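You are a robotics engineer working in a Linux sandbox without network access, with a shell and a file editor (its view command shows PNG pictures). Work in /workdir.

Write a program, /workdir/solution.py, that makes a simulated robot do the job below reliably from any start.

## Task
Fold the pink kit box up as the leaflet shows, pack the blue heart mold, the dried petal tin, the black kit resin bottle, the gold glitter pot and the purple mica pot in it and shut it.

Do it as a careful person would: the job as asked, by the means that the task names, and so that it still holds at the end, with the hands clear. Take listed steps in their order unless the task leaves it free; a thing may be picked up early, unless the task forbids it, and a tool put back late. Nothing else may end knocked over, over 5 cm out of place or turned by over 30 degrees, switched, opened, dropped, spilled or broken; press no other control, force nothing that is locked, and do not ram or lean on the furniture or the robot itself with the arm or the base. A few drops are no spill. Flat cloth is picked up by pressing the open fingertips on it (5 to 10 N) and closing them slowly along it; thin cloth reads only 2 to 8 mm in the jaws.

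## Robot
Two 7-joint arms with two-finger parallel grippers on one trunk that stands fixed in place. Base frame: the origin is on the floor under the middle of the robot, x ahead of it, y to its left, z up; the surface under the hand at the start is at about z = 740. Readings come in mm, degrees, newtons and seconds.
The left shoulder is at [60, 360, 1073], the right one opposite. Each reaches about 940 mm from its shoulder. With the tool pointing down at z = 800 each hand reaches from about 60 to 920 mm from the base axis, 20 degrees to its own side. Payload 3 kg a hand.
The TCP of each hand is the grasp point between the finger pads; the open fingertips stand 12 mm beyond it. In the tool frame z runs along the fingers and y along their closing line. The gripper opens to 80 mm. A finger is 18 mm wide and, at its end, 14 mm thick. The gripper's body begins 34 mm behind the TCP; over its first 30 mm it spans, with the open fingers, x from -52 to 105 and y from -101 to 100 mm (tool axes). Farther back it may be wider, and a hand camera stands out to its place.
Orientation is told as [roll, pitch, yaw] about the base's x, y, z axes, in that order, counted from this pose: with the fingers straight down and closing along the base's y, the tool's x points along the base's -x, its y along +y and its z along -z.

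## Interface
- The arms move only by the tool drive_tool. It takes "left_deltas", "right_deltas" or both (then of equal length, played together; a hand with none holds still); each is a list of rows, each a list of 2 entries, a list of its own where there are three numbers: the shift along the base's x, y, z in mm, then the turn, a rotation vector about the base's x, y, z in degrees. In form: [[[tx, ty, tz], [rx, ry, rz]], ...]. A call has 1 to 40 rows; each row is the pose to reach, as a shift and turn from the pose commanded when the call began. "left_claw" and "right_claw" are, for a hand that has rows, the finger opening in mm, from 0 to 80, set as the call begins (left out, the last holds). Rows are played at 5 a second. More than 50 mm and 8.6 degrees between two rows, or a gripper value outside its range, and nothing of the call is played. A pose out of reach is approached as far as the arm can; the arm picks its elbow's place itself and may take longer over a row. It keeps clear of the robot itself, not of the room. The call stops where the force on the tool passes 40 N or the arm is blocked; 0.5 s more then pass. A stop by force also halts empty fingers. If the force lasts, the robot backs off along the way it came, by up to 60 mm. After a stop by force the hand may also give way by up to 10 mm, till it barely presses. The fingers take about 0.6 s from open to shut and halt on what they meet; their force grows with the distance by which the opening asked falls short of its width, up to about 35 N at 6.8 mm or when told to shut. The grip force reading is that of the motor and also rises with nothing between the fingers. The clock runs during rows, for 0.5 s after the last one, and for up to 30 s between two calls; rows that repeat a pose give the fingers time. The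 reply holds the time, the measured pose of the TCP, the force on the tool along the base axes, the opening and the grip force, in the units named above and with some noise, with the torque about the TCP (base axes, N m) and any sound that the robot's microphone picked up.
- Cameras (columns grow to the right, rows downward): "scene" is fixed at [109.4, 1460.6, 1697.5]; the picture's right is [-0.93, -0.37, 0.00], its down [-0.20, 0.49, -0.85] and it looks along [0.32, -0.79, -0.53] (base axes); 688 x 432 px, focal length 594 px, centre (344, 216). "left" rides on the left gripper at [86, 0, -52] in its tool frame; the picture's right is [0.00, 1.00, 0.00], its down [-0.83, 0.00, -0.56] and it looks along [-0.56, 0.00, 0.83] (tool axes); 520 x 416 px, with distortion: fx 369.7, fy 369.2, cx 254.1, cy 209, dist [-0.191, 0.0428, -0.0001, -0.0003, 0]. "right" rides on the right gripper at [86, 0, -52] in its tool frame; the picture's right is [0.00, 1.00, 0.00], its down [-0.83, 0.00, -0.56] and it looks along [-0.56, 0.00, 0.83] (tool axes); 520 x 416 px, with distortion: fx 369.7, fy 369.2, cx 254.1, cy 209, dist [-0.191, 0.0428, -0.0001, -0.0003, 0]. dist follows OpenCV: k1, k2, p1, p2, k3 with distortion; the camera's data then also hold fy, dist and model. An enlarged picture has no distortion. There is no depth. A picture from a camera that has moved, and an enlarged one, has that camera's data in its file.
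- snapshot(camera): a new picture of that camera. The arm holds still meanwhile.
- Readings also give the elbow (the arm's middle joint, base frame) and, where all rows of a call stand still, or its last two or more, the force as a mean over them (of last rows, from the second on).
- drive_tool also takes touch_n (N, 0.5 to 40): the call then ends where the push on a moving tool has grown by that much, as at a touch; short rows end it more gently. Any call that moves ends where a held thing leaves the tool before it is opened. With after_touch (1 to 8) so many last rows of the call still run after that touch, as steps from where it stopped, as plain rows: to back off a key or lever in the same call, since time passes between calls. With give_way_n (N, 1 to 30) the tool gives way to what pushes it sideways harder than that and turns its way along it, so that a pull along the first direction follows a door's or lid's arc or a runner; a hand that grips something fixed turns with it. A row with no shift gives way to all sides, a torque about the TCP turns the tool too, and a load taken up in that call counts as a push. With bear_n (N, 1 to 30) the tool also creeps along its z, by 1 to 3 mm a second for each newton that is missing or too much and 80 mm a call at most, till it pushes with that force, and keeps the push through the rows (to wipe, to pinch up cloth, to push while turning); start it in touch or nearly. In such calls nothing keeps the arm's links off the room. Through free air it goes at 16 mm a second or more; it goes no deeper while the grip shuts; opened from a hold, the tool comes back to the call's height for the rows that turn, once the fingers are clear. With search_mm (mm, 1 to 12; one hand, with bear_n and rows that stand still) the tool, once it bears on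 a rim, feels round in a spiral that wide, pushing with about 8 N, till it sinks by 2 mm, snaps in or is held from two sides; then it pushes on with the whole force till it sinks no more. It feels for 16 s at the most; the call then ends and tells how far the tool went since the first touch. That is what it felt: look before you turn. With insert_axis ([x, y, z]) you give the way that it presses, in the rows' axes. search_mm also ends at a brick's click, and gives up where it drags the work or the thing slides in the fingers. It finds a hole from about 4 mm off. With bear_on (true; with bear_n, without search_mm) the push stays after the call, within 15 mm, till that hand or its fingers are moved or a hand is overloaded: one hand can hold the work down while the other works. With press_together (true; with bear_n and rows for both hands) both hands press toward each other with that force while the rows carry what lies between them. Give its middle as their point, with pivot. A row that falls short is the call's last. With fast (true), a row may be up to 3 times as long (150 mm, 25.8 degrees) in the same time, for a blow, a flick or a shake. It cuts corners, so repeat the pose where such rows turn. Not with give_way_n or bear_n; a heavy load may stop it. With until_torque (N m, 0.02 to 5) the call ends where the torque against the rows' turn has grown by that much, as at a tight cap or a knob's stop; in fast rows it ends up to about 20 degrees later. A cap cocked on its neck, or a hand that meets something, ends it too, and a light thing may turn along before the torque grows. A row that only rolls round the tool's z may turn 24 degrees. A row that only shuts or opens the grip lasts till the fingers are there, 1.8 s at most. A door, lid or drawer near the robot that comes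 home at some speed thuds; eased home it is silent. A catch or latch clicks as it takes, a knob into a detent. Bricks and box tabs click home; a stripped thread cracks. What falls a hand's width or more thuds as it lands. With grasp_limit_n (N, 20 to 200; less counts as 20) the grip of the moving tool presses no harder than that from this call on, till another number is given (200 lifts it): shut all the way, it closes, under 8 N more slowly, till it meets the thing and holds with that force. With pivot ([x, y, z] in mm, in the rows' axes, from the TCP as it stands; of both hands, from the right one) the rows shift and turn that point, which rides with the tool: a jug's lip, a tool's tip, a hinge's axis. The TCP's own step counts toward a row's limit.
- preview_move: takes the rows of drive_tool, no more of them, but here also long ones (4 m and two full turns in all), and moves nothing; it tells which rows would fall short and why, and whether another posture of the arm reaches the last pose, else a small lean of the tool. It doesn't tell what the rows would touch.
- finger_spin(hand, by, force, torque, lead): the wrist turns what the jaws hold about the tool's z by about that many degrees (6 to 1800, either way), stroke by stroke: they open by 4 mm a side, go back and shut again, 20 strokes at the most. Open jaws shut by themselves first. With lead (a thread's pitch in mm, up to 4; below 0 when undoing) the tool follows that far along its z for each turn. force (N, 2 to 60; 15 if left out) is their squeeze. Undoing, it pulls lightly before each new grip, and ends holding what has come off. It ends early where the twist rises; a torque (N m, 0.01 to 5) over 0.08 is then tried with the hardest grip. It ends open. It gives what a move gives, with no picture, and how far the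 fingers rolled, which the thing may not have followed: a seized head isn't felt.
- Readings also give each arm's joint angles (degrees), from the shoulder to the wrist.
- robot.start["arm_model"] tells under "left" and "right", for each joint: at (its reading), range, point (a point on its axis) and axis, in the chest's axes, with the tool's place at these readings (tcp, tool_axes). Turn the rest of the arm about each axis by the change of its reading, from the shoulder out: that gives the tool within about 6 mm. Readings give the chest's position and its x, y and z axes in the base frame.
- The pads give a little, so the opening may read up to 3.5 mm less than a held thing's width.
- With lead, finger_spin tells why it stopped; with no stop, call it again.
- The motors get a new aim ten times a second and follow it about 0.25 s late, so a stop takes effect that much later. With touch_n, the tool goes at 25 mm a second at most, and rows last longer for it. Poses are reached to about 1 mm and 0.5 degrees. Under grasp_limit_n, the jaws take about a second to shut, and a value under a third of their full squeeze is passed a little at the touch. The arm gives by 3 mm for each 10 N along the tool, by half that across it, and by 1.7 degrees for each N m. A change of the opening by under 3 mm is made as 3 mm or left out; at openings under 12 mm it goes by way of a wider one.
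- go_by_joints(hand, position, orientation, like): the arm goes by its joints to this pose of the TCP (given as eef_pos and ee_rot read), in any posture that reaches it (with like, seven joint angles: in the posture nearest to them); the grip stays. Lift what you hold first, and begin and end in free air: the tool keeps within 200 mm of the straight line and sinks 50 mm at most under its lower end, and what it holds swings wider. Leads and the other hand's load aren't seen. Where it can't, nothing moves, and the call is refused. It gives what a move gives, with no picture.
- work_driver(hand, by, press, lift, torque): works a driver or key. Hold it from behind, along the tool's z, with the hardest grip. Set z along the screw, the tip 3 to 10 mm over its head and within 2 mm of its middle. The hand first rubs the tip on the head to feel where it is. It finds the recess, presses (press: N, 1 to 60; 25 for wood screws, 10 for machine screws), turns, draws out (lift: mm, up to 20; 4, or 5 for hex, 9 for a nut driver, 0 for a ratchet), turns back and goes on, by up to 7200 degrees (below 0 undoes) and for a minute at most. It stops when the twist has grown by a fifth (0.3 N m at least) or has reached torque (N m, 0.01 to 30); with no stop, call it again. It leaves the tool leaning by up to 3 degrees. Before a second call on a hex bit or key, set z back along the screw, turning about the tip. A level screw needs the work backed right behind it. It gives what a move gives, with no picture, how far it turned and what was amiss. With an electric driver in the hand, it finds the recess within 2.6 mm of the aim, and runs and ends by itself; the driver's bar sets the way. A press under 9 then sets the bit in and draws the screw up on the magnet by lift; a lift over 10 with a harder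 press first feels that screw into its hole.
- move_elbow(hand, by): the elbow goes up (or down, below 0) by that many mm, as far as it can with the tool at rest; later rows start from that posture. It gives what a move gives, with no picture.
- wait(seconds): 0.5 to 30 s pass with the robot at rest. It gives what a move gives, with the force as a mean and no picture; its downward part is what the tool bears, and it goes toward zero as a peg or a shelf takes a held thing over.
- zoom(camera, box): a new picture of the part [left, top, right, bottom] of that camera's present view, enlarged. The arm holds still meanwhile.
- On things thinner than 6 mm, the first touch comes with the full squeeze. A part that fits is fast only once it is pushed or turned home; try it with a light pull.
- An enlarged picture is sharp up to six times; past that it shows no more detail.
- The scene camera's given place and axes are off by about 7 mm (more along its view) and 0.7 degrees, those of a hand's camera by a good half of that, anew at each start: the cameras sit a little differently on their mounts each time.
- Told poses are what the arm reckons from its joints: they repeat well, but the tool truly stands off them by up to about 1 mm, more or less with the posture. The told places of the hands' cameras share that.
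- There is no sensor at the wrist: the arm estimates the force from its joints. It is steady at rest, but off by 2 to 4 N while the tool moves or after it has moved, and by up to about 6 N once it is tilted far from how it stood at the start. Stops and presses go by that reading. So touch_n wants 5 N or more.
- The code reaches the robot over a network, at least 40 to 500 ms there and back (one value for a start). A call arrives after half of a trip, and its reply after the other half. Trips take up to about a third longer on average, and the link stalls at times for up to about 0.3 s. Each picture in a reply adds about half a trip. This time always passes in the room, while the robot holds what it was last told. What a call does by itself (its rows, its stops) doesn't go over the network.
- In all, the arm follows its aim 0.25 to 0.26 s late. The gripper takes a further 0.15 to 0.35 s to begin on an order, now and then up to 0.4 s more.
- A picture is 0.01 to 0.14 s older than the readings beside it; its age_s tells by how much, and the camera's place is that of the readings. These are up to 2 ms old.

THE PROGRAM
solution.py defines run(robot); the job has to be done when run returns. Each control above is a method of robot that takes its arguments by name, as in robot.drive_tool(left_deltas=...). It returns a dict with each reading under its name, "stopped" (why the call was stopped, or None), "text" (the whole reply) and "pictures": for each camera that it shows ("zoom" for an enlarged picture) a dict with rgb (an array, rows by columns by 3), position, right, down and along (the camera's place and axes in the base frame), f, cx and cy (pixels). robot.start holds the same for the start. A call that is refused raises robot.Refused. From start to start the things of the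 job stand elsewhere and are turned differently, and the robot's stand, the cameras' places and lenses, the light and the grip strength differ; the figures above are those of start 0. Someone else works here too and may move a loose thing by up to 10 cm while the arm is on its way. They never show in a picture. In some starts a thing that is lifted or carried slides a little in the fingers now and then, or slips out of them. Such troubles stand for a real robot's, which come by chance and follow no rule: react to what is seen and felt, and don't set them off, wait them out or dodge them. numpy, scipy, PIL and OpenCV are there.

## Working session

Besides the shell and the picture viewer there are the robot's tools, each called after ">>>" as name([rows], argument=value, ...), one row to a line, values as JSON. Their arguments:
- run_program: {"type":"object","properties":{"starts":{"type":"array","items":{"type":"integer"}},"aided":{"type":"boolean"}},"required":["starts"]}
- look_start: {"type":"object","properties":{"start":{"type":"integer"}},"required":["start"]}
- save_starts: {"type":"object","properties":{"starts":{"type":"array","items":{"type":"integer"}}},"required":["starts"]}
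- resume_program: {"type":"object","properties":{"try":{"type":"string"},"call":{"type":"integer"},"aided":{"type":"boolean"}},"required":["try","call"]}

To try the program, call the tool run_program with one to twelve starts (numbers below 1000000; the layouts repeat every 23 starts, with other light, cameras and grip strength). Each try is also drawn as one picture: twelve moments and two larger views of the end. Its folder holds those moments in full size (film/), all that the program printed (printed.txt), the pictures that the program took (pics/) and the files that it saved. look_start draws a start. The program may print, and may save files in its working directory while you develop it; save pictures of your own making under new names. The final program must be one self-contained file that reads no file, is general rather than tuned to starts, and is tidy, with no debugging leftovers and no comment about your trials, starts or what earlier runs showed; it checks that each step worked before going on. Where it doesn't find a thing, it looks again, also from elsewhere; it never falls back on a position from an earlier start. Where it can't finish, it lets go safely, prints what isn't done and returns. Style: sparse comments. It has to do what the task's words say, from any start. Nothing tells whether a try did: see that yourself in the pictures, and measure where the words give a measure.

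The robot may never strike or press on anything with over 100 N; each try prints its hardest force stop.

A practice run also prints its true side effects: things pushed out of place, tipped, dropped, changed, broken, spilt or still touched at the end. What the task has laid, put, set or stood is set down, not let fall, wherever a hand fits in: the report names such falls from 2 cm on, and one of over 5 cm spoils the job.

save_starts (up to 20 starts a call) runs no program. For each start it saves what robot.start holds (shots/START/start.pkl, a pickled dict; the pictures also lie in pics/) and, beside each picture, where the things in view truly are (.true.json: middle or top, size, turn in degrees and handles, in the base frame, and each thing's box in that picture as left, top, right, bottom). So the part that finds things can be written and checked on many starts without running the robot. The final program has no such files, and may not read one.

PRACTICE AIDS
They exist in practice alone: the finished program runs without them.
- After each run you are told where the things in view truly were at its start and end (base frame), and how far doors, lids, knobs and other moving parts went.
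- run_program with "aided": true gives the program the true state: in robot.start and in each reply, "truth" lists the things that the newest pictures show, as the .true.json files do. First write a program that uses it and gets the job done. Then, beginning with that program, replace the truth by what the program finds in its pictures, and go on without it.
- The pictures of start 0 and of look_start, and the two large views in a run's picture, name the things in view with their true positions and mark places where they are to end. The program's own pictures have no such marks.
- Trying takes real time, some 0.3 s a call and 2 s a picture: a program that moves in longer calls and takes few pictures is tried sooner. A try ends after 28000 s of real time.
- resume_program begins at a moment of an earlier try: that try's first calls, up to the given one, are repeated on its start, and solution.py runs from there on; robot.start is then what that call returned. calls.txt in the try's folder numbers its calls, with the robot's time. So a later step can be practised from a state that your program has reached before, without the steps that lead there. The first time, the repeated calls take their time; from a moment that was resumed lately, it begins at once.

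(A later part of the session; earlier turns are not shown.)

```bash
cd /workdir; for s in 16 86 78; do echo == $s;  cut -c1-150 runs/066_start$s/out.txt | grep -v "  look\|into\|search"; done; for s in 46 32 16 77 78 79 80 83 86; do echo $s $(grep -c into runs/066_start$s/out.txt) $(grep "into" runs/066_start$s/out.txt | tail -1 | cut -c1-150); done
```

```text
== 16
#9 t12 blank [[3.3, -0.8, 10.3, -0.3, -0.5, 0.1], [4.4, 1.2, 10.4, 0.3, 0.1, 0.2]] box 608,186,6.6 err -1.0,1.0,-0.0 q0.87 j3 -3 15 cpu1
#28 t66 wall LS=89 LF=-35 LB=-36 box 612,187,8.3 err -0.7,1.0,0.1 q0.93 j3 -3 18 cpu3
#37 t86 box box 595,214,-8.0 err -0.7,0.9,0.1 q0.92 j3 -4 14 cpu1
#51 t126 box RS=89 RF=-37 RB=-37 box 592,217,-5.7 err -0.2,0.6,0.3 q0.95 j3 -1 14 cpu4
#61 t152 box RB=91 box 589,217,-4.8 err -0.7,0.8,0.2 q0.95 j3 1 14 cpu1
#71 t175 box LB=89 box 589,217,-4.7 err -0.7,0.9,0.3 q0.94 j3 -5 14 cpu2
#81 t202 box RS=85 RF=81 box 588,218,-5.3 err -0.5,0.8,-0.3 q0.93 j3 -6 14 cpu2
#91 t227 box LF=82 box 588,218,-5.2 err -1.0,0.7,-0.2 q0.93 j3 -7 16 cpu2
#103 t260 box LS=85 WT=66(true 16) IW=0(true 63) box 589,220,-5.0 err -0.8,0.5,0.0 q0.90 j3 -6 18 cpu3
   #131 !! grip:172<latch:922 heard: click, click
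#136 t333 box LS=90 RS=90 LF=90 RF=90 FW=91 WT=99(true 85) IW=89(true 94) box 595,223,-5.2 err -0.1,1.2,-0.2 q0.95 j3 -6 8 cpu5
#144 t354 box WT=83 IW=96 box 598,84,-8.8 err 0.1,1.1,0.2 q0.95 j3 -5 8 cpu2
#158 t396 box box 604,85,-6.7 err 0.5,1.3,0.3 q0.95 j3 -2 9 cpu1
#172 t436 box RW=97 box 609,86,-5.1 err 1.1,0.9,-0.1 q0.96 j3 1 10 cpu1
#186 t476 box LW=96 box 610,87,-6.5 err 0.5,1.4,0.5 q0.94 j3 2 10 cpu1
#198 t509 box FL=54 box 613,87,-6.1 err 0.5,0.3,-0.1 q0.93 j3 3 10 cpu1
#208 t539 wall WT=83(true 76) IW=96(true 103) BW=28 LID=-4 FL=110(true 50) box 613,88,-6.0 err 0.7,1.0,0.0 q0.87 j3 -8 2 cpu3
#288 t709 pot WT=83(true 76) IW=96(true 103) FL=106(true 50) box 612,88,-6.0 err 0.4,0.9,-0.0 q0.86 j3 -6 11 cpu0
#306 gap -0.5 {'BW': 87.8, 'FL': 87.3}
== 86
#9 t12 blank [[3.5, -2.9, 4.6, -0.1, 0.1, -0.1], [1.8, 4.5, 1.6, 0.1, 0.1, -0.4]] box 624,202,-6.8 err -0.3,-0.4,0.2 q0.85 j3 1 12 cpu1
#23 t51 wall LS=89 LF=-37 LB=-37 box 629,201,-8.8 err -0.4,-0.1,0.2 q0.91 j3 -2 12 cpu3
#32 t70 box box 594,215,-8.2 err -0.4,0.1,-0.1 q0.91 j3 3 13 cpu0
#46 t110 box RS=89 RF=-37 RB=-37 box 590,216,-5.6 err 0.0,0.1,0.4 q0.95 j3 6 13 cpu4
#56 t136 box RB=90 box 589,216,-5.4 err -0.1,0.4,0.6 q0.95 j3 11 13 cpu2
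#66 t161 box LB=91 box 592,216,-6.1 err 0.0,0.4,0.1 q0.94 j3 3 13 cpu2
#76 t189 box RS=84 RF=85 box 589,218,-7.0 err -0.7,0.5,-0.0 q0.93 j3 1 13 cpu1
#86 t214 box LS=84 LF=83 box 591,219,-6.8 err -0.3,0.5,0.2 q0.94 j3 2 16 cpu2
#98 t248 box WT=64(true 15) IW=0(true 62) box 591,220,-6.8 err -0.3,0.1,0.2 q0.91 j3 4 18 cpu2
   #130 !! grip:172<latch:922 heard: click, click
#135 t329 box LS=90 RS=90 LF=90 FW=91 WT=101(true 86) IW=86(true 93) box 598,225,-6.7 err 0.4,0.8,0.3 q0.92 j3 4 8 cpu5
#143 t351 box RF=90 WT=83 IW=96 box 599,83,-8.4 err 1.5,0.9,0.6 q0.95 j3 5 9 cpu2
#157 t392 box RW=97 box 604,83,-6.9 err 2.0,0.1,0.1 q0.95 j3 9 10 cpu1
#171 t433 box LW=96 box 604,83,-8.0 err 2.0,-0.6,0.0 q0.93 j3 10 10 cpu1
#183 t465 box FL=55 box 607,83,-7.5 err 1.2,-0.2,0.5 q0.93 j3 10 10 cpu1
#193 t495 wall WT=83(true 78) IW=96(true 101) BW=29 LID=-5 FL=106(true 50) box 606,84,-7.4 err 0.5,0.7,0.6 q0.85 j3 1 2 cpu3
#279 t678 pot WT=83(true 78) IW=96(true 101) FL=94(true 50) box 606,85,-7.4 err 0.4,0.8,0.6 q0.86 j3 1 4 cpu0
#297 gap -0.5 {'BW': 88.6, 'FL': 88.4}
== 78
#9 t10 blank [[-5.1, 3.1, -1.5, -0.1, -0.1, 0.3], [5.1, -0.1, 3.3, -0.2, 0.3, 0.1]] box 670,192,30.6 err -0.7,-1.3,-0.3 q0.84 j3 5 11 cpu1
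#23 t50 wall LS=87 LF=-31 LB=-32 box 673,196,32.8 err -1.1,0.3,-0.2 q0.93 j3 5 12 cpu3
#32 t72 box box 594,214,-8.0 err -1.7,-0.6,0.2 q0.90 j3 5 9 cpu2
#46 t110 box box 592,215,-6.6 err -1.3,-0.9,0.4 q0.90 j3 8 10 cpu5
#60 t152 box box 589,216,-4.5 err -1.5,-0.8,0.2 q0.91 j3 12 10 cpu4
#74 t192 box RS=88 RF=-33 RB=-33 box 583,218,-1.1 err -1.2,-0.5,0.3 q0.94 j3 16 10 cpu4
#84 t216 box RB=88 box 582,218,-0.7 err -1.2,-0.6,0.1 q0.94 j3 21 11 cpu2
#94 t239 box LB=88 box 584,218,-1.2 err -1.3,-1.0,0.1 q0.92 j3 6 11 cpu2
   #95 !! reach:181<fold_ear:839 right hand out of reach, approached as far as the arm can: row 15 (row 15: the arm is stretched; short by 25.0 mm and
#104 t263 box LS=82 RS=84 RF=83 box 583,218,-1.7 err -1.3,-1.3,0.3 q0.91 j3 4 12 cpu2
#114 t288 box LF=83 box 583,219,-1.6 err -1.3,-0.9,0.3 q0.93 j3 4 12 cpu2
#126 t319 box LS=86 WT=75(true 68) box 583,220,-1.4 err -1.8,-0.5,0.6 q0.92 j3 6 15 cpu2
   #146 !! grip:172<latch:924 heard: click, click
#151 t370 box RS=90 LF=83(true 90) FW=84(true 90) WT=71(true 82) IW=120(true 98) box 587,224,-1.4 err -0.1,1.4,0.6 q0.92 j3 5 6 cpu5
#159 t390 box LF=90 RF=90 FW=90 WT=83 IW=96 box 598,83,-8.8 err 0.1,-0.0,0.2 q0.93 j3 6 6 cpu2
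#173 t428 box RW=97 box 604,84,-6.5 err 0.2,-0.5,0.5 q0.91 j3 10 8 cpu1
#187 t464 box LW=96 box 606,84,-7.3 err -0.0,-0.4,0.7 q0.90 j3 10 8 cpu1
#199 t494 box FL=51 box 610,83,-7.1 err 0.4,-1.8,-0.1 q0.92 j3 11 9 cpu1
#209 t522 wall BW=30 LID=-7(true -1) FL=120(true 50) box 609,81,-6.9 err 0.5,-0.6,0.1 q0.92 j3 1 -0 cpu3
#280 t664 pot LID=-7(true -1) FL=116(true 50) box 609,80,-7.0 err 0.2,-0.9,0.0 q0.92 j3 2 6 cpu0
#298 gap 0.0 {'BW': 87.6, 'FL': 87.6}
46 5 #255 t628 into heart:in[33, -27]e3.4/1 petal:in[31, 39]e1.2/0 resin:in[-33, 6]e1.4/0 glitter:in[-35, 50]e1.3 mica:in[-37, -40]e1.9 box 606,86,-7.8 err
32 7 #263 t625 into heart:in[33, -27]e3.7/0 petal:in[31, 38]e0.8/-1 resin:in[-33, 6]e1.5/0 glitter:in[-37, -38]e86.6 mica:in[-34, 50]e90.5 WT=83(true 88) b
16 6 #285 t705 into heart:in[33, -30]e0.9/0 petal:in[32, 40]e0.9/0 resin:in[-32, 4]e1.4/2 glitter:in[-36, -40]e87.8 mica:in[-35, 48]e89.4 WT=83(true 76) IW
77 6 #258 t660 into heart:in[33, -29]e1.4/1 petal:in[33, 37]e1.5/0 resin:in[-33, 2]e1.2/1 glitter:in[-34, -43]e91.8 mica:in[-34, 49]e91.3 FL=108(true 50) b
78 5 #277 t660 into heart:in[33, -29]e0.9/0 petal:in[32, 36]e0.8/0 resin:in[-36, 2]e1.4/2 glitter:in[-38, -41]e89.0 mica:in[-36, 46]e87.5 FL=120(true 50) b
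79 6 #258 t602 into heart:in[34, -27]e2.2/0 petal:in[33, 37]e0.9/0 resin:in[-33, 3]e0.9/1 glitter:in[-35, -42]e88.3 mica:in[-35, 47]e89.0 WT=83(true 89) IW
80 5 #249 t576 into heart:in[33, -27]e1.6/-1 petal:in[31, 39]e0.9/-1 resin:in[-32, 6]e0.9/-1 glitter:in[-37, -40]e88.2 mica:in[-36, 48]e88.8 box 607,87,-8.
83 5 #249 t671 into heart:in[34, -28]e1.3/0 petal:in[33, 37]e0.6/-1 resin:in[-33, 3]e0.9/-1 glitter:in[-36, -42]e89.7 mica:in[-34, 47]e89.6 FL=109(true 50)
86 6 #276 t674 into heart:in[33, -29]e1.6/1 petal:in[33, 37]e1.4/-1 resin:in[-33, 3]e1.0/-1 glitter:in[-34, 46]e2.4 mica:in[-36, -43]e1.4 WT=83(true 78) IW
```

```bash
cd /workdir; ls; wc -l src/*
```

```text
__pycache__
dev
mk.sh
mont.py
out.txt
pics
runs
shots
solution.py
src
src_051
src_052
src_065
start0
t1.py
t10.py
t11.py
t12.py
t13.py
t14.py
t15.py
t2.py
t3.py
t4.py
t5.py
t6.py
t7.py
t8.py
t9.py
  222 src/a_arms.py
  252 src/b_model.py
  168 src/c_eyes.py
  101 src/c_goods.py
   24 src/c_truth.py
  471 src/d_job.py
   93 src/x_dev.py
   13 src/y_exp.py
 1344 total
```

```bash
cd /workdir; cat src/a_arms.py src/b_model.py
```

```text
"""Folds the pink kit box, packs the five kit goods in it and shuts it.

Lengths are in mm and angles in degrees. The box frame has its origin under the middle of the
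box's floor, y toward the lid and z up.
"""
import re
from collections import namedtuple
from contextlib import suppress
from functools import partial

import cv2
import numpy as np
from scipy.spatial.transform import Rotation

HANDS = ('left', 'right')
OTHER = {'left': 'right', 'right': 'left'}
SIGN = {'left': 1, 'right': -1}
X, Y, Z = np.eye(3)
TOOL_DOWN = np.diag([-1.0, 1.0, -1.0])
TABLE = 740.0
TIP = 12.0  # from the TCP to the fingertips
FINGER = 13.3  # thickness of a fingertip


class Jam(Exception):
    """A move ended at the force limit, was blocked or was refused."""


class GiveUp(Exception):
    """A step failed in all its attempts."""


def vec(*values):
    return np.array(values, float)


def unit(v):
    return v / np.linalg.norm(v, axis=-1, keepdims=True)


def cos(angle):
    return np.cos(np.radians(angle))


def sin(angle):
    return np.sin(np.radians(angle))


def wrap(angle, period=360):
    return (angle + period / 2) % period - period / 2


def turn(axis, angle):
    x, y, z = axis
    k = np.array([[0, -z, y], [z, 0, -x], [-y, x, 0]], float)
    return np.eye(3) + sin(angle) * k + (1 - cos(angle)) * k @ k


def to_rotvec(matrix):
    return Rotation.from_matrix(matrix).as_rotvec(degrees=True)


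def from_rotvec(rotvec):
    return Rotation.from_rotvec(rotvec, degrees=True).as_matrix()


def moved(pose, shift):
    return pose[0] + shift, pose[1]


def at_least(pose, height):
    return moved(pose, Z * max(0, height - pose[0][2]))


class Frame:
    """A level frame: that of the box, or of a thing to be grasped."""

    def __init__(self, origin, yaw):
        self.origin, self.yaw, self.axes = np.array(origin, float), yaw, turn(Z, yaw)

    def point(self, x, y, z=0):
        return self.origin + self.axes @ vec(x, y, z)

    def local(self, point):
        return (point - self.origin) @ self.axes

    def pose(self, x, y, z, yaw=0, lean_x=0, lean_y=0, aside=0):
        """Tool pose that puts the fingertips' middle, or the point `aside` of it along the closing
        line, at x, y, z. The hand leans toward +x and +y by the given angles."""
        axes = self.axes @ turn(Y, lean_x) @ turn(X, -lean_y) @ turn(Z, yaw) @ TOOL_DOWN
        return self.point(x, y, z) - TIP * axes[:, 2] - aside * axes[:, 1], axes


class Arms:
    """Moves the hands through absolute poses (position, axes)."""

    def __init__(self, robot):
        self.robot, self.last, self.clicks, self.aim = robot, robot.start, 0, {}
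        self.sync(*HANDS)

    def pose(self, hand):
        tilt = Rotation.from_euler('xyz', self.last[hand + '_ee_rot'], degrees=True).as_matrix()
        return vec(*self.last[hand + '_eef_pos']), tilt @ TOOL_DOWN

    def force(self, hand):
        return vec(*self.last[hand + '_wrist_force'])

    def width(self, hand):
        return self.last[hand + '_width']

    def sync(self, *hands):
        for hand in hands:
            self.aim[hand] = self.pose(hand)

    def rows(self, paths, step, swing):
        """Cuts the paths into rows; the hands pass their n-th poses together."""
        length = max(map(len, paths.values()))
        paths = {h: [self.aim[h], *p] + p[-1:] * (length - len(p)) for h, p in paths.items()}
        rows = {h: [] for h in paths}
        for i in range(length):
            legs = {h: (p[i + 1][0] - p[i][0], to_rotvec(p[i + 1][1] @ p[i][1].T)) for h, p in paths.items()}
            size = max(max(np.linalg.norm(s) / step, np.linalg.norm(r) / swing) for s, r in legs.values())
            count = max(1, int(np.ceil(size - 1e-6)))
            for hand, (shift, rotvec) in legs.items():
                position, axes = paths[hand][i]
                rows[hand] += [(position + shift * f, from_rotvec(rotvec * f) @ axes)
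                               for f in np.arange(1, count + 1) / count]
        return rows

    def drive(self, rows, claws, options):
        request = dict(options, **{hand + '_claw': float(width) for hand, width in claws.items()})
        for hand, poses in rows.items():
            position, axes = self.aim[hand]
            request[hand + '_deltas'] = [[(p - position).tolist(), to_rotvec(a @ axes.T).tolist()] for p, a in poses]
        try:
            self.last = self.robot.drive_tool(**request)
        except self.robot.Refused as refusal:
            raise Jam(str(refusal))
        self.clicks += sum(line.count('click') for line in self.last['text'].splitlines() if 'heard' in line)
        self.aim.update({hand: poses[-1] for hand, poses in rows.items()})
        return self.last['stopped']

    def go(self, paths=None, claws=None, step=30, swing=7, hold=1, carrying=False, **options):
        """Plays a pose or a list of poses for each hand. Returns why it stopped early, or None."""
        claws = claws or {}
        paths = {h: p if isinstance(p, list) else [p] for h, p in (paths or {}).items()}
        paths.update({h: [self.aim[h]] for h in claws if h not in paths})
        rows = {h: r + r[-1:] * hold for h, r in self.rows(paths, step, swing).items()}
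        done, resumed = 0, 0
        while done < len(next(iter(rows.values()))):
            stop = self.drive({h: r[done:done + 40] for h, r in rows.items()}, claws, options)
            short = any(np.linalg.norm(self.pose(h)[0] - self.aim[h][0]) > 14 for h in rows)
            if stop or short or 'bear_n' in options:
                self.sync(*rows)
            if not stop:
                done += 40
            elif 'held thing left' in stop:
                # Card that passes between open fingers also counts as leaving them.
                resumed += 1
                if carrying or resumed > 8:
                    return stop
                row = re.search(r'row (\d+)', self.last['text'])
                done += max(0, int(row.group(1)) - 2) if row else 0
            elif 'as much as was asked' in stop:
                return stop
            else:
                self.sync(*HANDS)
                raise Jam(stop)
        return None

    def grip(self, hand, width, **options):
        self.go(claws={hand: width}, hold=3, **options)
        return self.width(hand)

    def reach(self, targets, claws=None, height=TABLE + 125):
        """Brings the hands over their targets and down on them, each from its own side."""
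        paths = {}
        for hand, target in targets.items():
            wide = moved(target, Y * 25 * SIGN[hand])
            paths[hand] = [at_least(self.aim[hand], height), at_least(wide, height), moved(target, Z * 25), target]
        self.go(paths, claws, step=45, swing=8, hold=2)
        self.sync(*targets)

    def lift(self, *hands, height=TABLE + 125):
        """Draws the hands straight up."""
        if any(self.aim[hand][0][2] < height - 5 for hand in hands):
            self.go({hand: at_least(self.aim[hand], height) for hand in hands}, hold=0)
            self.sync(*hands)

    def withdraw(self, targets):
        """Lifts the hands off the work, opens them and brings them to poses in free air."""
        self.lift(*targets)
        paths = {h: [at_least(moved(self.aim[h], Y * 25 * SIGN[h]), TABLE + 170), pose] for h, pose in targets.items()}
        self.go(paths, dict.fromkeys(targets, 80), step=45, swing=8, hold=2)
        for hand in targets:
            self.untwist(hand)
        self.sync(*targets)

    def untwist(self, hand):
        """Over many moves the first and third joints wind up against each other; this unwinds them."""
        joints = list(self.last[hand + '_joint angles'])
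        if abs(joints[2]) > 55:
            joints[0], joints[2], joints[4] = joints[0] + joints[2], 0, 0
            with suppress(self.robot.Refused):
                self.last = self.robot.go_by_joints(hand=hand, position=self.last[hand + '_eef_pos'],
                                                    orientation=self.last[hand + '_ee_rot'], like=joints)

    def land(self, hand, pose):
        """Feels for a surface at a pose that should just touch it; returns how much higher it is, or None."""
        self.go({hand: moved(pose, Z * 4)}, step=4)
        with suppress(Jam):
            if not self.go({hand: moved(pose, Z * -5.5)}, step=1, hold=1, touch_n=5):
                return None
        return self.pose(hand)[0][2] - pose[0][2] + 0.2

    def bear(self, hand, force, **options):
        self.go({hand: self.aim[hand]}, hold=5, bear_n=force, insert_axis=[0, 0, -1], **options)

    def pin(self, hand, force=24):
        """Sets the fingertips down on the card and leaves them pressing on it."""
        self.go({hand: moved(self.aim[hand], Z * -20)}, step=3, hold=0, touch_n=6)
        self.bear(hand, force, bear_on=True)


def blank():
    """The panels of the flat blank, parents first: name, parent, point on the hinge, way outward, outline."""

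    def both_ways(*half):
        return [*half, *[(-x, y) for x, y in half[::-1]]]

    def flipped(outline, x, y=1):
        return [(x * px, y * py) for px, py in outline]

    side = [(91.5, -83), (143.5, -83), (143.5, 83), (91.5, 83)]
    ear = [(94, 83), (141.5, 83), (141.5, 123), (131.5, 143), (94, 143)]
    wing = [(87, 294), (130.8, 277), (130.8, 194), (121.7, 175.5), (112.7, 162.4), (103.6, 152.3), (95, 147.5), (87, 145.7)]
    panels = [
        ('floor', None, (0, 0), X, both_ways((91.5, -86.5), (91.5, 86.5))),
        ('front', 'floor', (0, -86.5), -Y, both_ways((91.5, -86.5), (91.5, -139.5))),
        ('top', 'front', (0, -139.5), -Y, both_ways((88, -139.5), (88, -146.2))),
        ('inner', 'top', (0, -146.2), -Y, both_ways((88, -146.2), (85.5, -197), (68, -197), (68, -200), (33, -200),
                                                    (33, -197))),
        ('back', 'floor', (0, 86.5), Y, both_ways((90, 86.5), (90, 139.7))),
        ('lid', 'back', (0, 139.7), Y, both_ways((87, 139.7), (87, 300.5))),
        ('flap', 'lid', (0, 300.5), Y, both_ways((81.5, 300.5), (70, 344.8)))]
    for s in -1, 1:
        panels.append((('side', s), 'floor', (91.5 * s, 0), X * s, flipped(side, s)))
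        panels += [(('ear', s, e), ('side', s), (0, 83 * e), Y * e, flipped(ear, s, e)) for e in (-1, 1)]
        panels.append((('wing', s), 'lid', (87 * s, 0), X * s, flipped(wing, s)))
    return panels


class Card:
    """The box as hinged panels. A state holds x, y and yaw of the box, then the fold of each hinge."""

    def __init__(self):
        names, parents, hinges, outward, outlines = zip(*blank())
        self.index = {name: i + 2 for i, name in enumerate(names) if i}
        self.parents = [p and names.index(p) for p in parents]
        self.hinges, self.hinge_axes = np.c_[hinges, np.zeros(len(names))], np.cross(outward, Z)
        self.bounds = np.zeros((len(names), 3, 8))
        samples = []
        for i, outline in enumerate(outlines):
            corners = np.float32(outline)
            hull = cv2.convexHull(corners)[:, 0]
            for j, (start, _, out) in enumerate(self.edges(hull)):
                self.bounds[i, :, j] = *out, -out @ start
            for start, end, out in self.edges(corners):
                count = int(np.linalg.norm(end - start) / 6)
                samples += [(i, *(start + (end - start) * (k + 0.5) / count), 0, *out, 0) for k in range(count)]
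        samples = np.array(samples)
        self.panel, self.points, self.out = samples[:, 0].astype(int), samples[:, 1:4], samples[:, 4:]
        self.cut = ~self.within(np.repeat((self.points + self.out)[None], len(names), 0)).any(0)

    @staticmethod
    def edges(corners):
        way = np.sign(cv2.contourArea(corners, oriented=True))
        return [(a, b, way * unit(vec(b[1] - a[1], a[0] - b[0]))) for a, b in zip(corners, np.roll(corners, -1, 0))]

    def within(self, points):
        return (points[..., :2] @ self.bounds[:, :2] + self.bounds[:, 2:] <= 0).all(-1)

    def place(self, state):
        """Rotation and shift of each panel's middle plane."""
        turns, shifts = [turn(Z, state[2])], [vec(state[0], state[1], TABLE + 1.5)]
        for parent, hinge, axis, fold in zip(self.parents[1:], self.hinges[1:], self.hinge_axes[1:], state[3:]):
            turns.append(turns[parent] @ turn(axis, fold))
            shifts.append(shifts[parent] + (turns[parent] - turns[-1]) @ hinge)
        return np.array(turns), np.array(shifts)

    def spots(self, state, ids, flat):
        turns, shifts = self.place(state)
        return np.einsum('nij,nj->ni', turns[self.panel[ids]], flat) + shifts[self.panel[ids]]

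    def outline(self, state, picture):
        """The edge samples at which the picture should change from pink to something else."""
        turns, shifts = self.place(state)
        eye, own = picture.camera()[0], turns[self.panel]
        eyes = np.einsum('pji,pj->pi', turns, eye - shifts)
        facing = np.sign(eyes[self.panel, 2:]) * Z * 1.5

        def world(flat):
            return np.einsum('nij,nj->ni', own, flat) + shifts[self.panel]

        def hits(flat):
            """How far along the lines of sight to these points they first meet another panel."""
            rays = (world(flat) - eye) @ turns
            far = -eyes[:, 2:] / np.where(rays[..., 2] == 0, 1e-9, rays[..., 2])
            met = self.within(eyes[:, None] + far[..., None] * rays) & (far > 0)
            met[self.panel, np.arange(len(flat))] = False
            return np.where(met, far, np.inf).min(0)

        flat = self.points + facing
        at = picture.project(world(flat))
        along = picture.project(world(flat + np.cross(self.out, Z))) - at
        inward = picture.project(world(flat - 3 * self.out)) - at
        normal = unit(along[:, ::-1] * (1, -1) + 1e-9)
        depth = (normal * inward).sum(1)
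        normal *= -np.sign(depth)[:, None]
        cut_face = ((picture.project(world(flat - 2 * facing)) - at) * normal).sum(1)
        beyond = hits(self.points + 4 * self.out)
        seen = picture.shows(at) & (abs(depth) > 0.6) & (hits(flat - 3 * self.out) > 1) & (beyond > 0.99)
        ids = np.flatnonzero(seen & (np.isinf(beyond) | self.cut & (cut_face > 1.3)))
        return Outline(ids, flat[ids], at[ids], normal[ids], np.minimum(np.linalg.norm(along[ids], axis=1), 1))


Outline = namedtuple('Outline', 'ids flat at normal weight')


class Picture:
    """A hand camera's picture. `mount` is that camera's shift and turn off its told place."""

    def __init__(self, data, mount):
        self.data, self.mount, self.rgb = data, mount, data['rgb'].astype(np.float32)
        red, green, blue = cv2.split(self.rgb)
        pink = red + blue - 2 * green
        # Overexposure and glare make the card pale, but leave it brighter than the table.
        blown = np.clip((red - 245) / 8, 0, 1) * np.clip((blue - 190) / 20, 0, 1)
        pink += blown * np.maximum(0, 0.17 * green - pink) + 0.2 * np.clip(blue - 130, 0, 70)
        self.pink = {scale: cv2.GaussianBlur(pink, (0, 0), 0.8 * scale) for scale in (1, 2, 4, 7)}

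    def camera(self):
        axes = np.c_[self.data['right'], self.data['down'], self.data['along']]
        return self.data['position'] + axes @ self.mount[:3], axes @ from_rotvec(self.mount[3:])

    def project(self, points):
        position, axes = self.camera()
        local = (points - position) @ axes
        flat = np.clip(local[..., :2] / np.maximum(local[..., 2:], 1), -2, 2)
        square = (flat ** 2).sum(-1, keepdims=True)
        k1, k2 = self.data['dist'][:2]
        focal, centre = (self.data['f'], self.data['fy']), (self.data['cx'] - 0.5, self.data['cy'] - 0.5)
        return flat * (1 + square * (k1 + k2 * square)) * focal + centre

    def shows(self, at):
        """Whether the pixels lie in the picture and clear of the open fingers."""
        x, y = at[..., 0] / self.rgb.shape[1] - 0.5, at[..., 1] / self.rgb.shape[0] - 0.5
        return (abs(x) < 0.49) & (abs(y) < 0.49) & ~((abs(x + 0.01) > 0.2) & (y > 0.22))

    @staticmethod
    def read(image, at):
        return cv2.remap(image, np.float32(at).reshape(-1, *at.shape[-2:]), None, cv2.INTER_LINEAR,
                         borderMode=cv2.BORDER_REPLICATE).reshape(*at.shape[:-1], *image.shape[2:])

    def contrast(self, at, normal, scale):
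        """From 0 to 1, how clearly the pink ends at these pixels."""
        step = self.read(self.pink[scale], at - normal * 1.6 * scale) - self.read(self.pink[scale], at + normal * 1.4 * scale)
        return np.clip(step / 16 - 0.15, 0, 1)


class Fit:
    """Fits the card to pictures."""

    def __init__(self, card, pictures, state):
        self.card, self.pictures, self.state = card, pictures, np.array(state, float)

    def outlines(self, state):
        outlines = [(picture, self.card.outline(state, picture)) for picture in self.pictures]
        return [(picture, outline) for picture, outline in outlines if len(outline.ids)]

    def evidence(self, state, scale=1):
        """For each panel, how much of its outline should be seen and how much of that is."""
        count = len(self.card.parents)
        due, found = np.zeros(count), np.zeros(count)
        for picture, outline in self.outlines(state):
            panel = self.card.panel[outline.ids]
            due += np.bincount(panel, outline.weight, count)
            found += np.bincount(panel, outline.weight * picture.contrast(outline.at, outline.normal, scale), count)
        return due, found

    def score(self, state, scale=1):
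        due, found = self.evidence(state, scale)
        return (found ** 2 / (due + 2) - 0.1 * due).sum()

    def quality(self):
        due, found = self.evidence(self.state, 2)
        return found.sum() / (due.sum() + 10)

    def search_place(self, reach, turning, scale):
        """Tries the box at all places within that reach and turn."""
        steps = np.arange(-reach, reach + 1, 1.6 * scale)
        shifts = np.stack(np.meshgrid(steps, steps, [0]), -1).reshape(-1, 1, 3)
        yaws = np.arange(-turning, turning + 0.1, 0.45 * scale)
        scores, centre = np.zeros((len(yaws), len(shifts))), vec(*self.state[:2], 0)
        for picture, outline in self.outlines(self.state):
            few = slice(None, None, 1 + scale // 2)
            spots = self.card.spots(self.state, outline.ids[few], outline.flat[few]) - centre
            for i, yaw in enumerate(yaws):
                at = picture.project(spots @ turn(Z, yaw).T + centre + shifts)
                normal = outline.normal[few] @ turn(Z, -yaw)[:2, :2].T
                scores[i] += (picture.contrast(at, normal, scale) * picture.shows(at)) @ outline.weight[few]
        i, j = np.unravel_index(scores.argmax(), scores.shape)
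        self.state[:3] += shifts[j, 0] + Z * yaws[i]

    def scan(self, way, angles, scale=2):
        """Tries folds of the first hinge in `way`; the others follow it by their given shares."""
        change = np.zeros(len(self.state))
        change[[self.card.index[name] for name in way]] = list(way.values())
        steps = np.r_[0, angles - self.state[self.card.index[next(iter(way))]]]
        scores = [self.score(self.state + change * step, scale) - 0.01 * abs(step) for step in steps]
        self.state += change * steps[np.argmax(scores)]

    def settle(self, moved, loose):
        """Searches the folds of the moved hinges, and of loose ones whose panels are not where they were."""
        for _ in range(2):
            for name in loose:
                due, found = np.array(self.evidence(self.state, 2))[:, self.card.index[name] - 2]
                if name in moved or due > 5 and found < 0.4 * due:
                    self.scan({name: 1}, np.arange(-70 if 'ear' in name else 0, 125, 2.5))
                    if name == 'back':
                        self.scan({'back': 1, 'lid': -1}, np.arange(0, 90, 2.5))
            self.refine([name for name in loose if self.state[self.card.index[name]]])

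    def refine(self, hinges=(), mounts=(), scales=(2, 2, 1, 1)):
        """Moves the box, the named hinges and the given camera mounts onto the nearest edges."""
        slots = [(self.state, i) for i in (0, 1, 2, *[self.card.index[name] for name in hinges])]
        slots += [(mount, i) for mount in mounts for i in range(6)]
        spread = vec(20, 20, 10, *[3] * len(hinges), *[3, 3, 3, 0.35, 0.35, 0.35] * len(mounts))
        for scale in scales:
            matches = [(p, o, *self.nearest_edges(p, o, scale)) for p, o in self.outlines(self.state)]
            if not matches:
                return

            def misses():
                return np.concatenate([((p.project(self.card.spots(self.state, o.ids, o.flat)) - o.at) * o.normal).sum(1)
                                       - offset for p, o, offset, _ in matches])

            miss, slopes = misses(), []
            for values, i in slots:
                values[i] += 0.05
                slopes.append((misses() - miss) / 0.05)
                values[i] -= 0.05
            slopes, trust = np.array(slopes).T, np.concatenate([o.weight * sure for _, o, _, sure in matches])
            drift = vec(*[0 if values is self.state else values[i] for values, i in slots])
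            change = np.zeros(len(slots))
            for soft in 3, 1.5, 0.8, 0.8:
                weighted = slopes.T * (trust / (1 + ((miss + slopes @ change) / (soft * scale)) ** 2))
                change = np.linalg.solve(weighted @ slopes + np.diag(spread ** -2.0), -weighted @ miss - drift / spread ** 2)
            for (values, i), step in zip(slots, change):
                values[i] += step

    @staticmethod
    def nearest_edges(picture, outline, scale):
        """How far out along its normal each sample meets the end of the pink, and how sure that is."""
        across = np.arange(-5, 5.1, 0.5) * scale
        tangent = outline.normal[:, ::-1] * (1, -1)
        lines = outline.at[:, None] + across[:, None] * outline.normal[:, None]
        profile = np.mean([picture.read(picture.pink[scale], lines + k * tangent[:, None]) for k in (-2, 0, 2)], 0)
        fall = profile[:, :-4] - profile[:, 4:]
        across = across[2:-2]
        best = (fall * np.exp(-(across / (4 * scale)) ** 2))[:, 1:-1].argmax(1) + 1
        before, peak, after = (fall[np.arange(len(best)), best + k] for k in (-1, 0, 1))
        between = np.clip((after - before) / np.maximum(2 * (2 * peak - before - after), 1e-3), -1, 1)
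        return across[best] + between * 0.5 * scale, np.clip(peak / 10 - 0.4, 0, 1)
```

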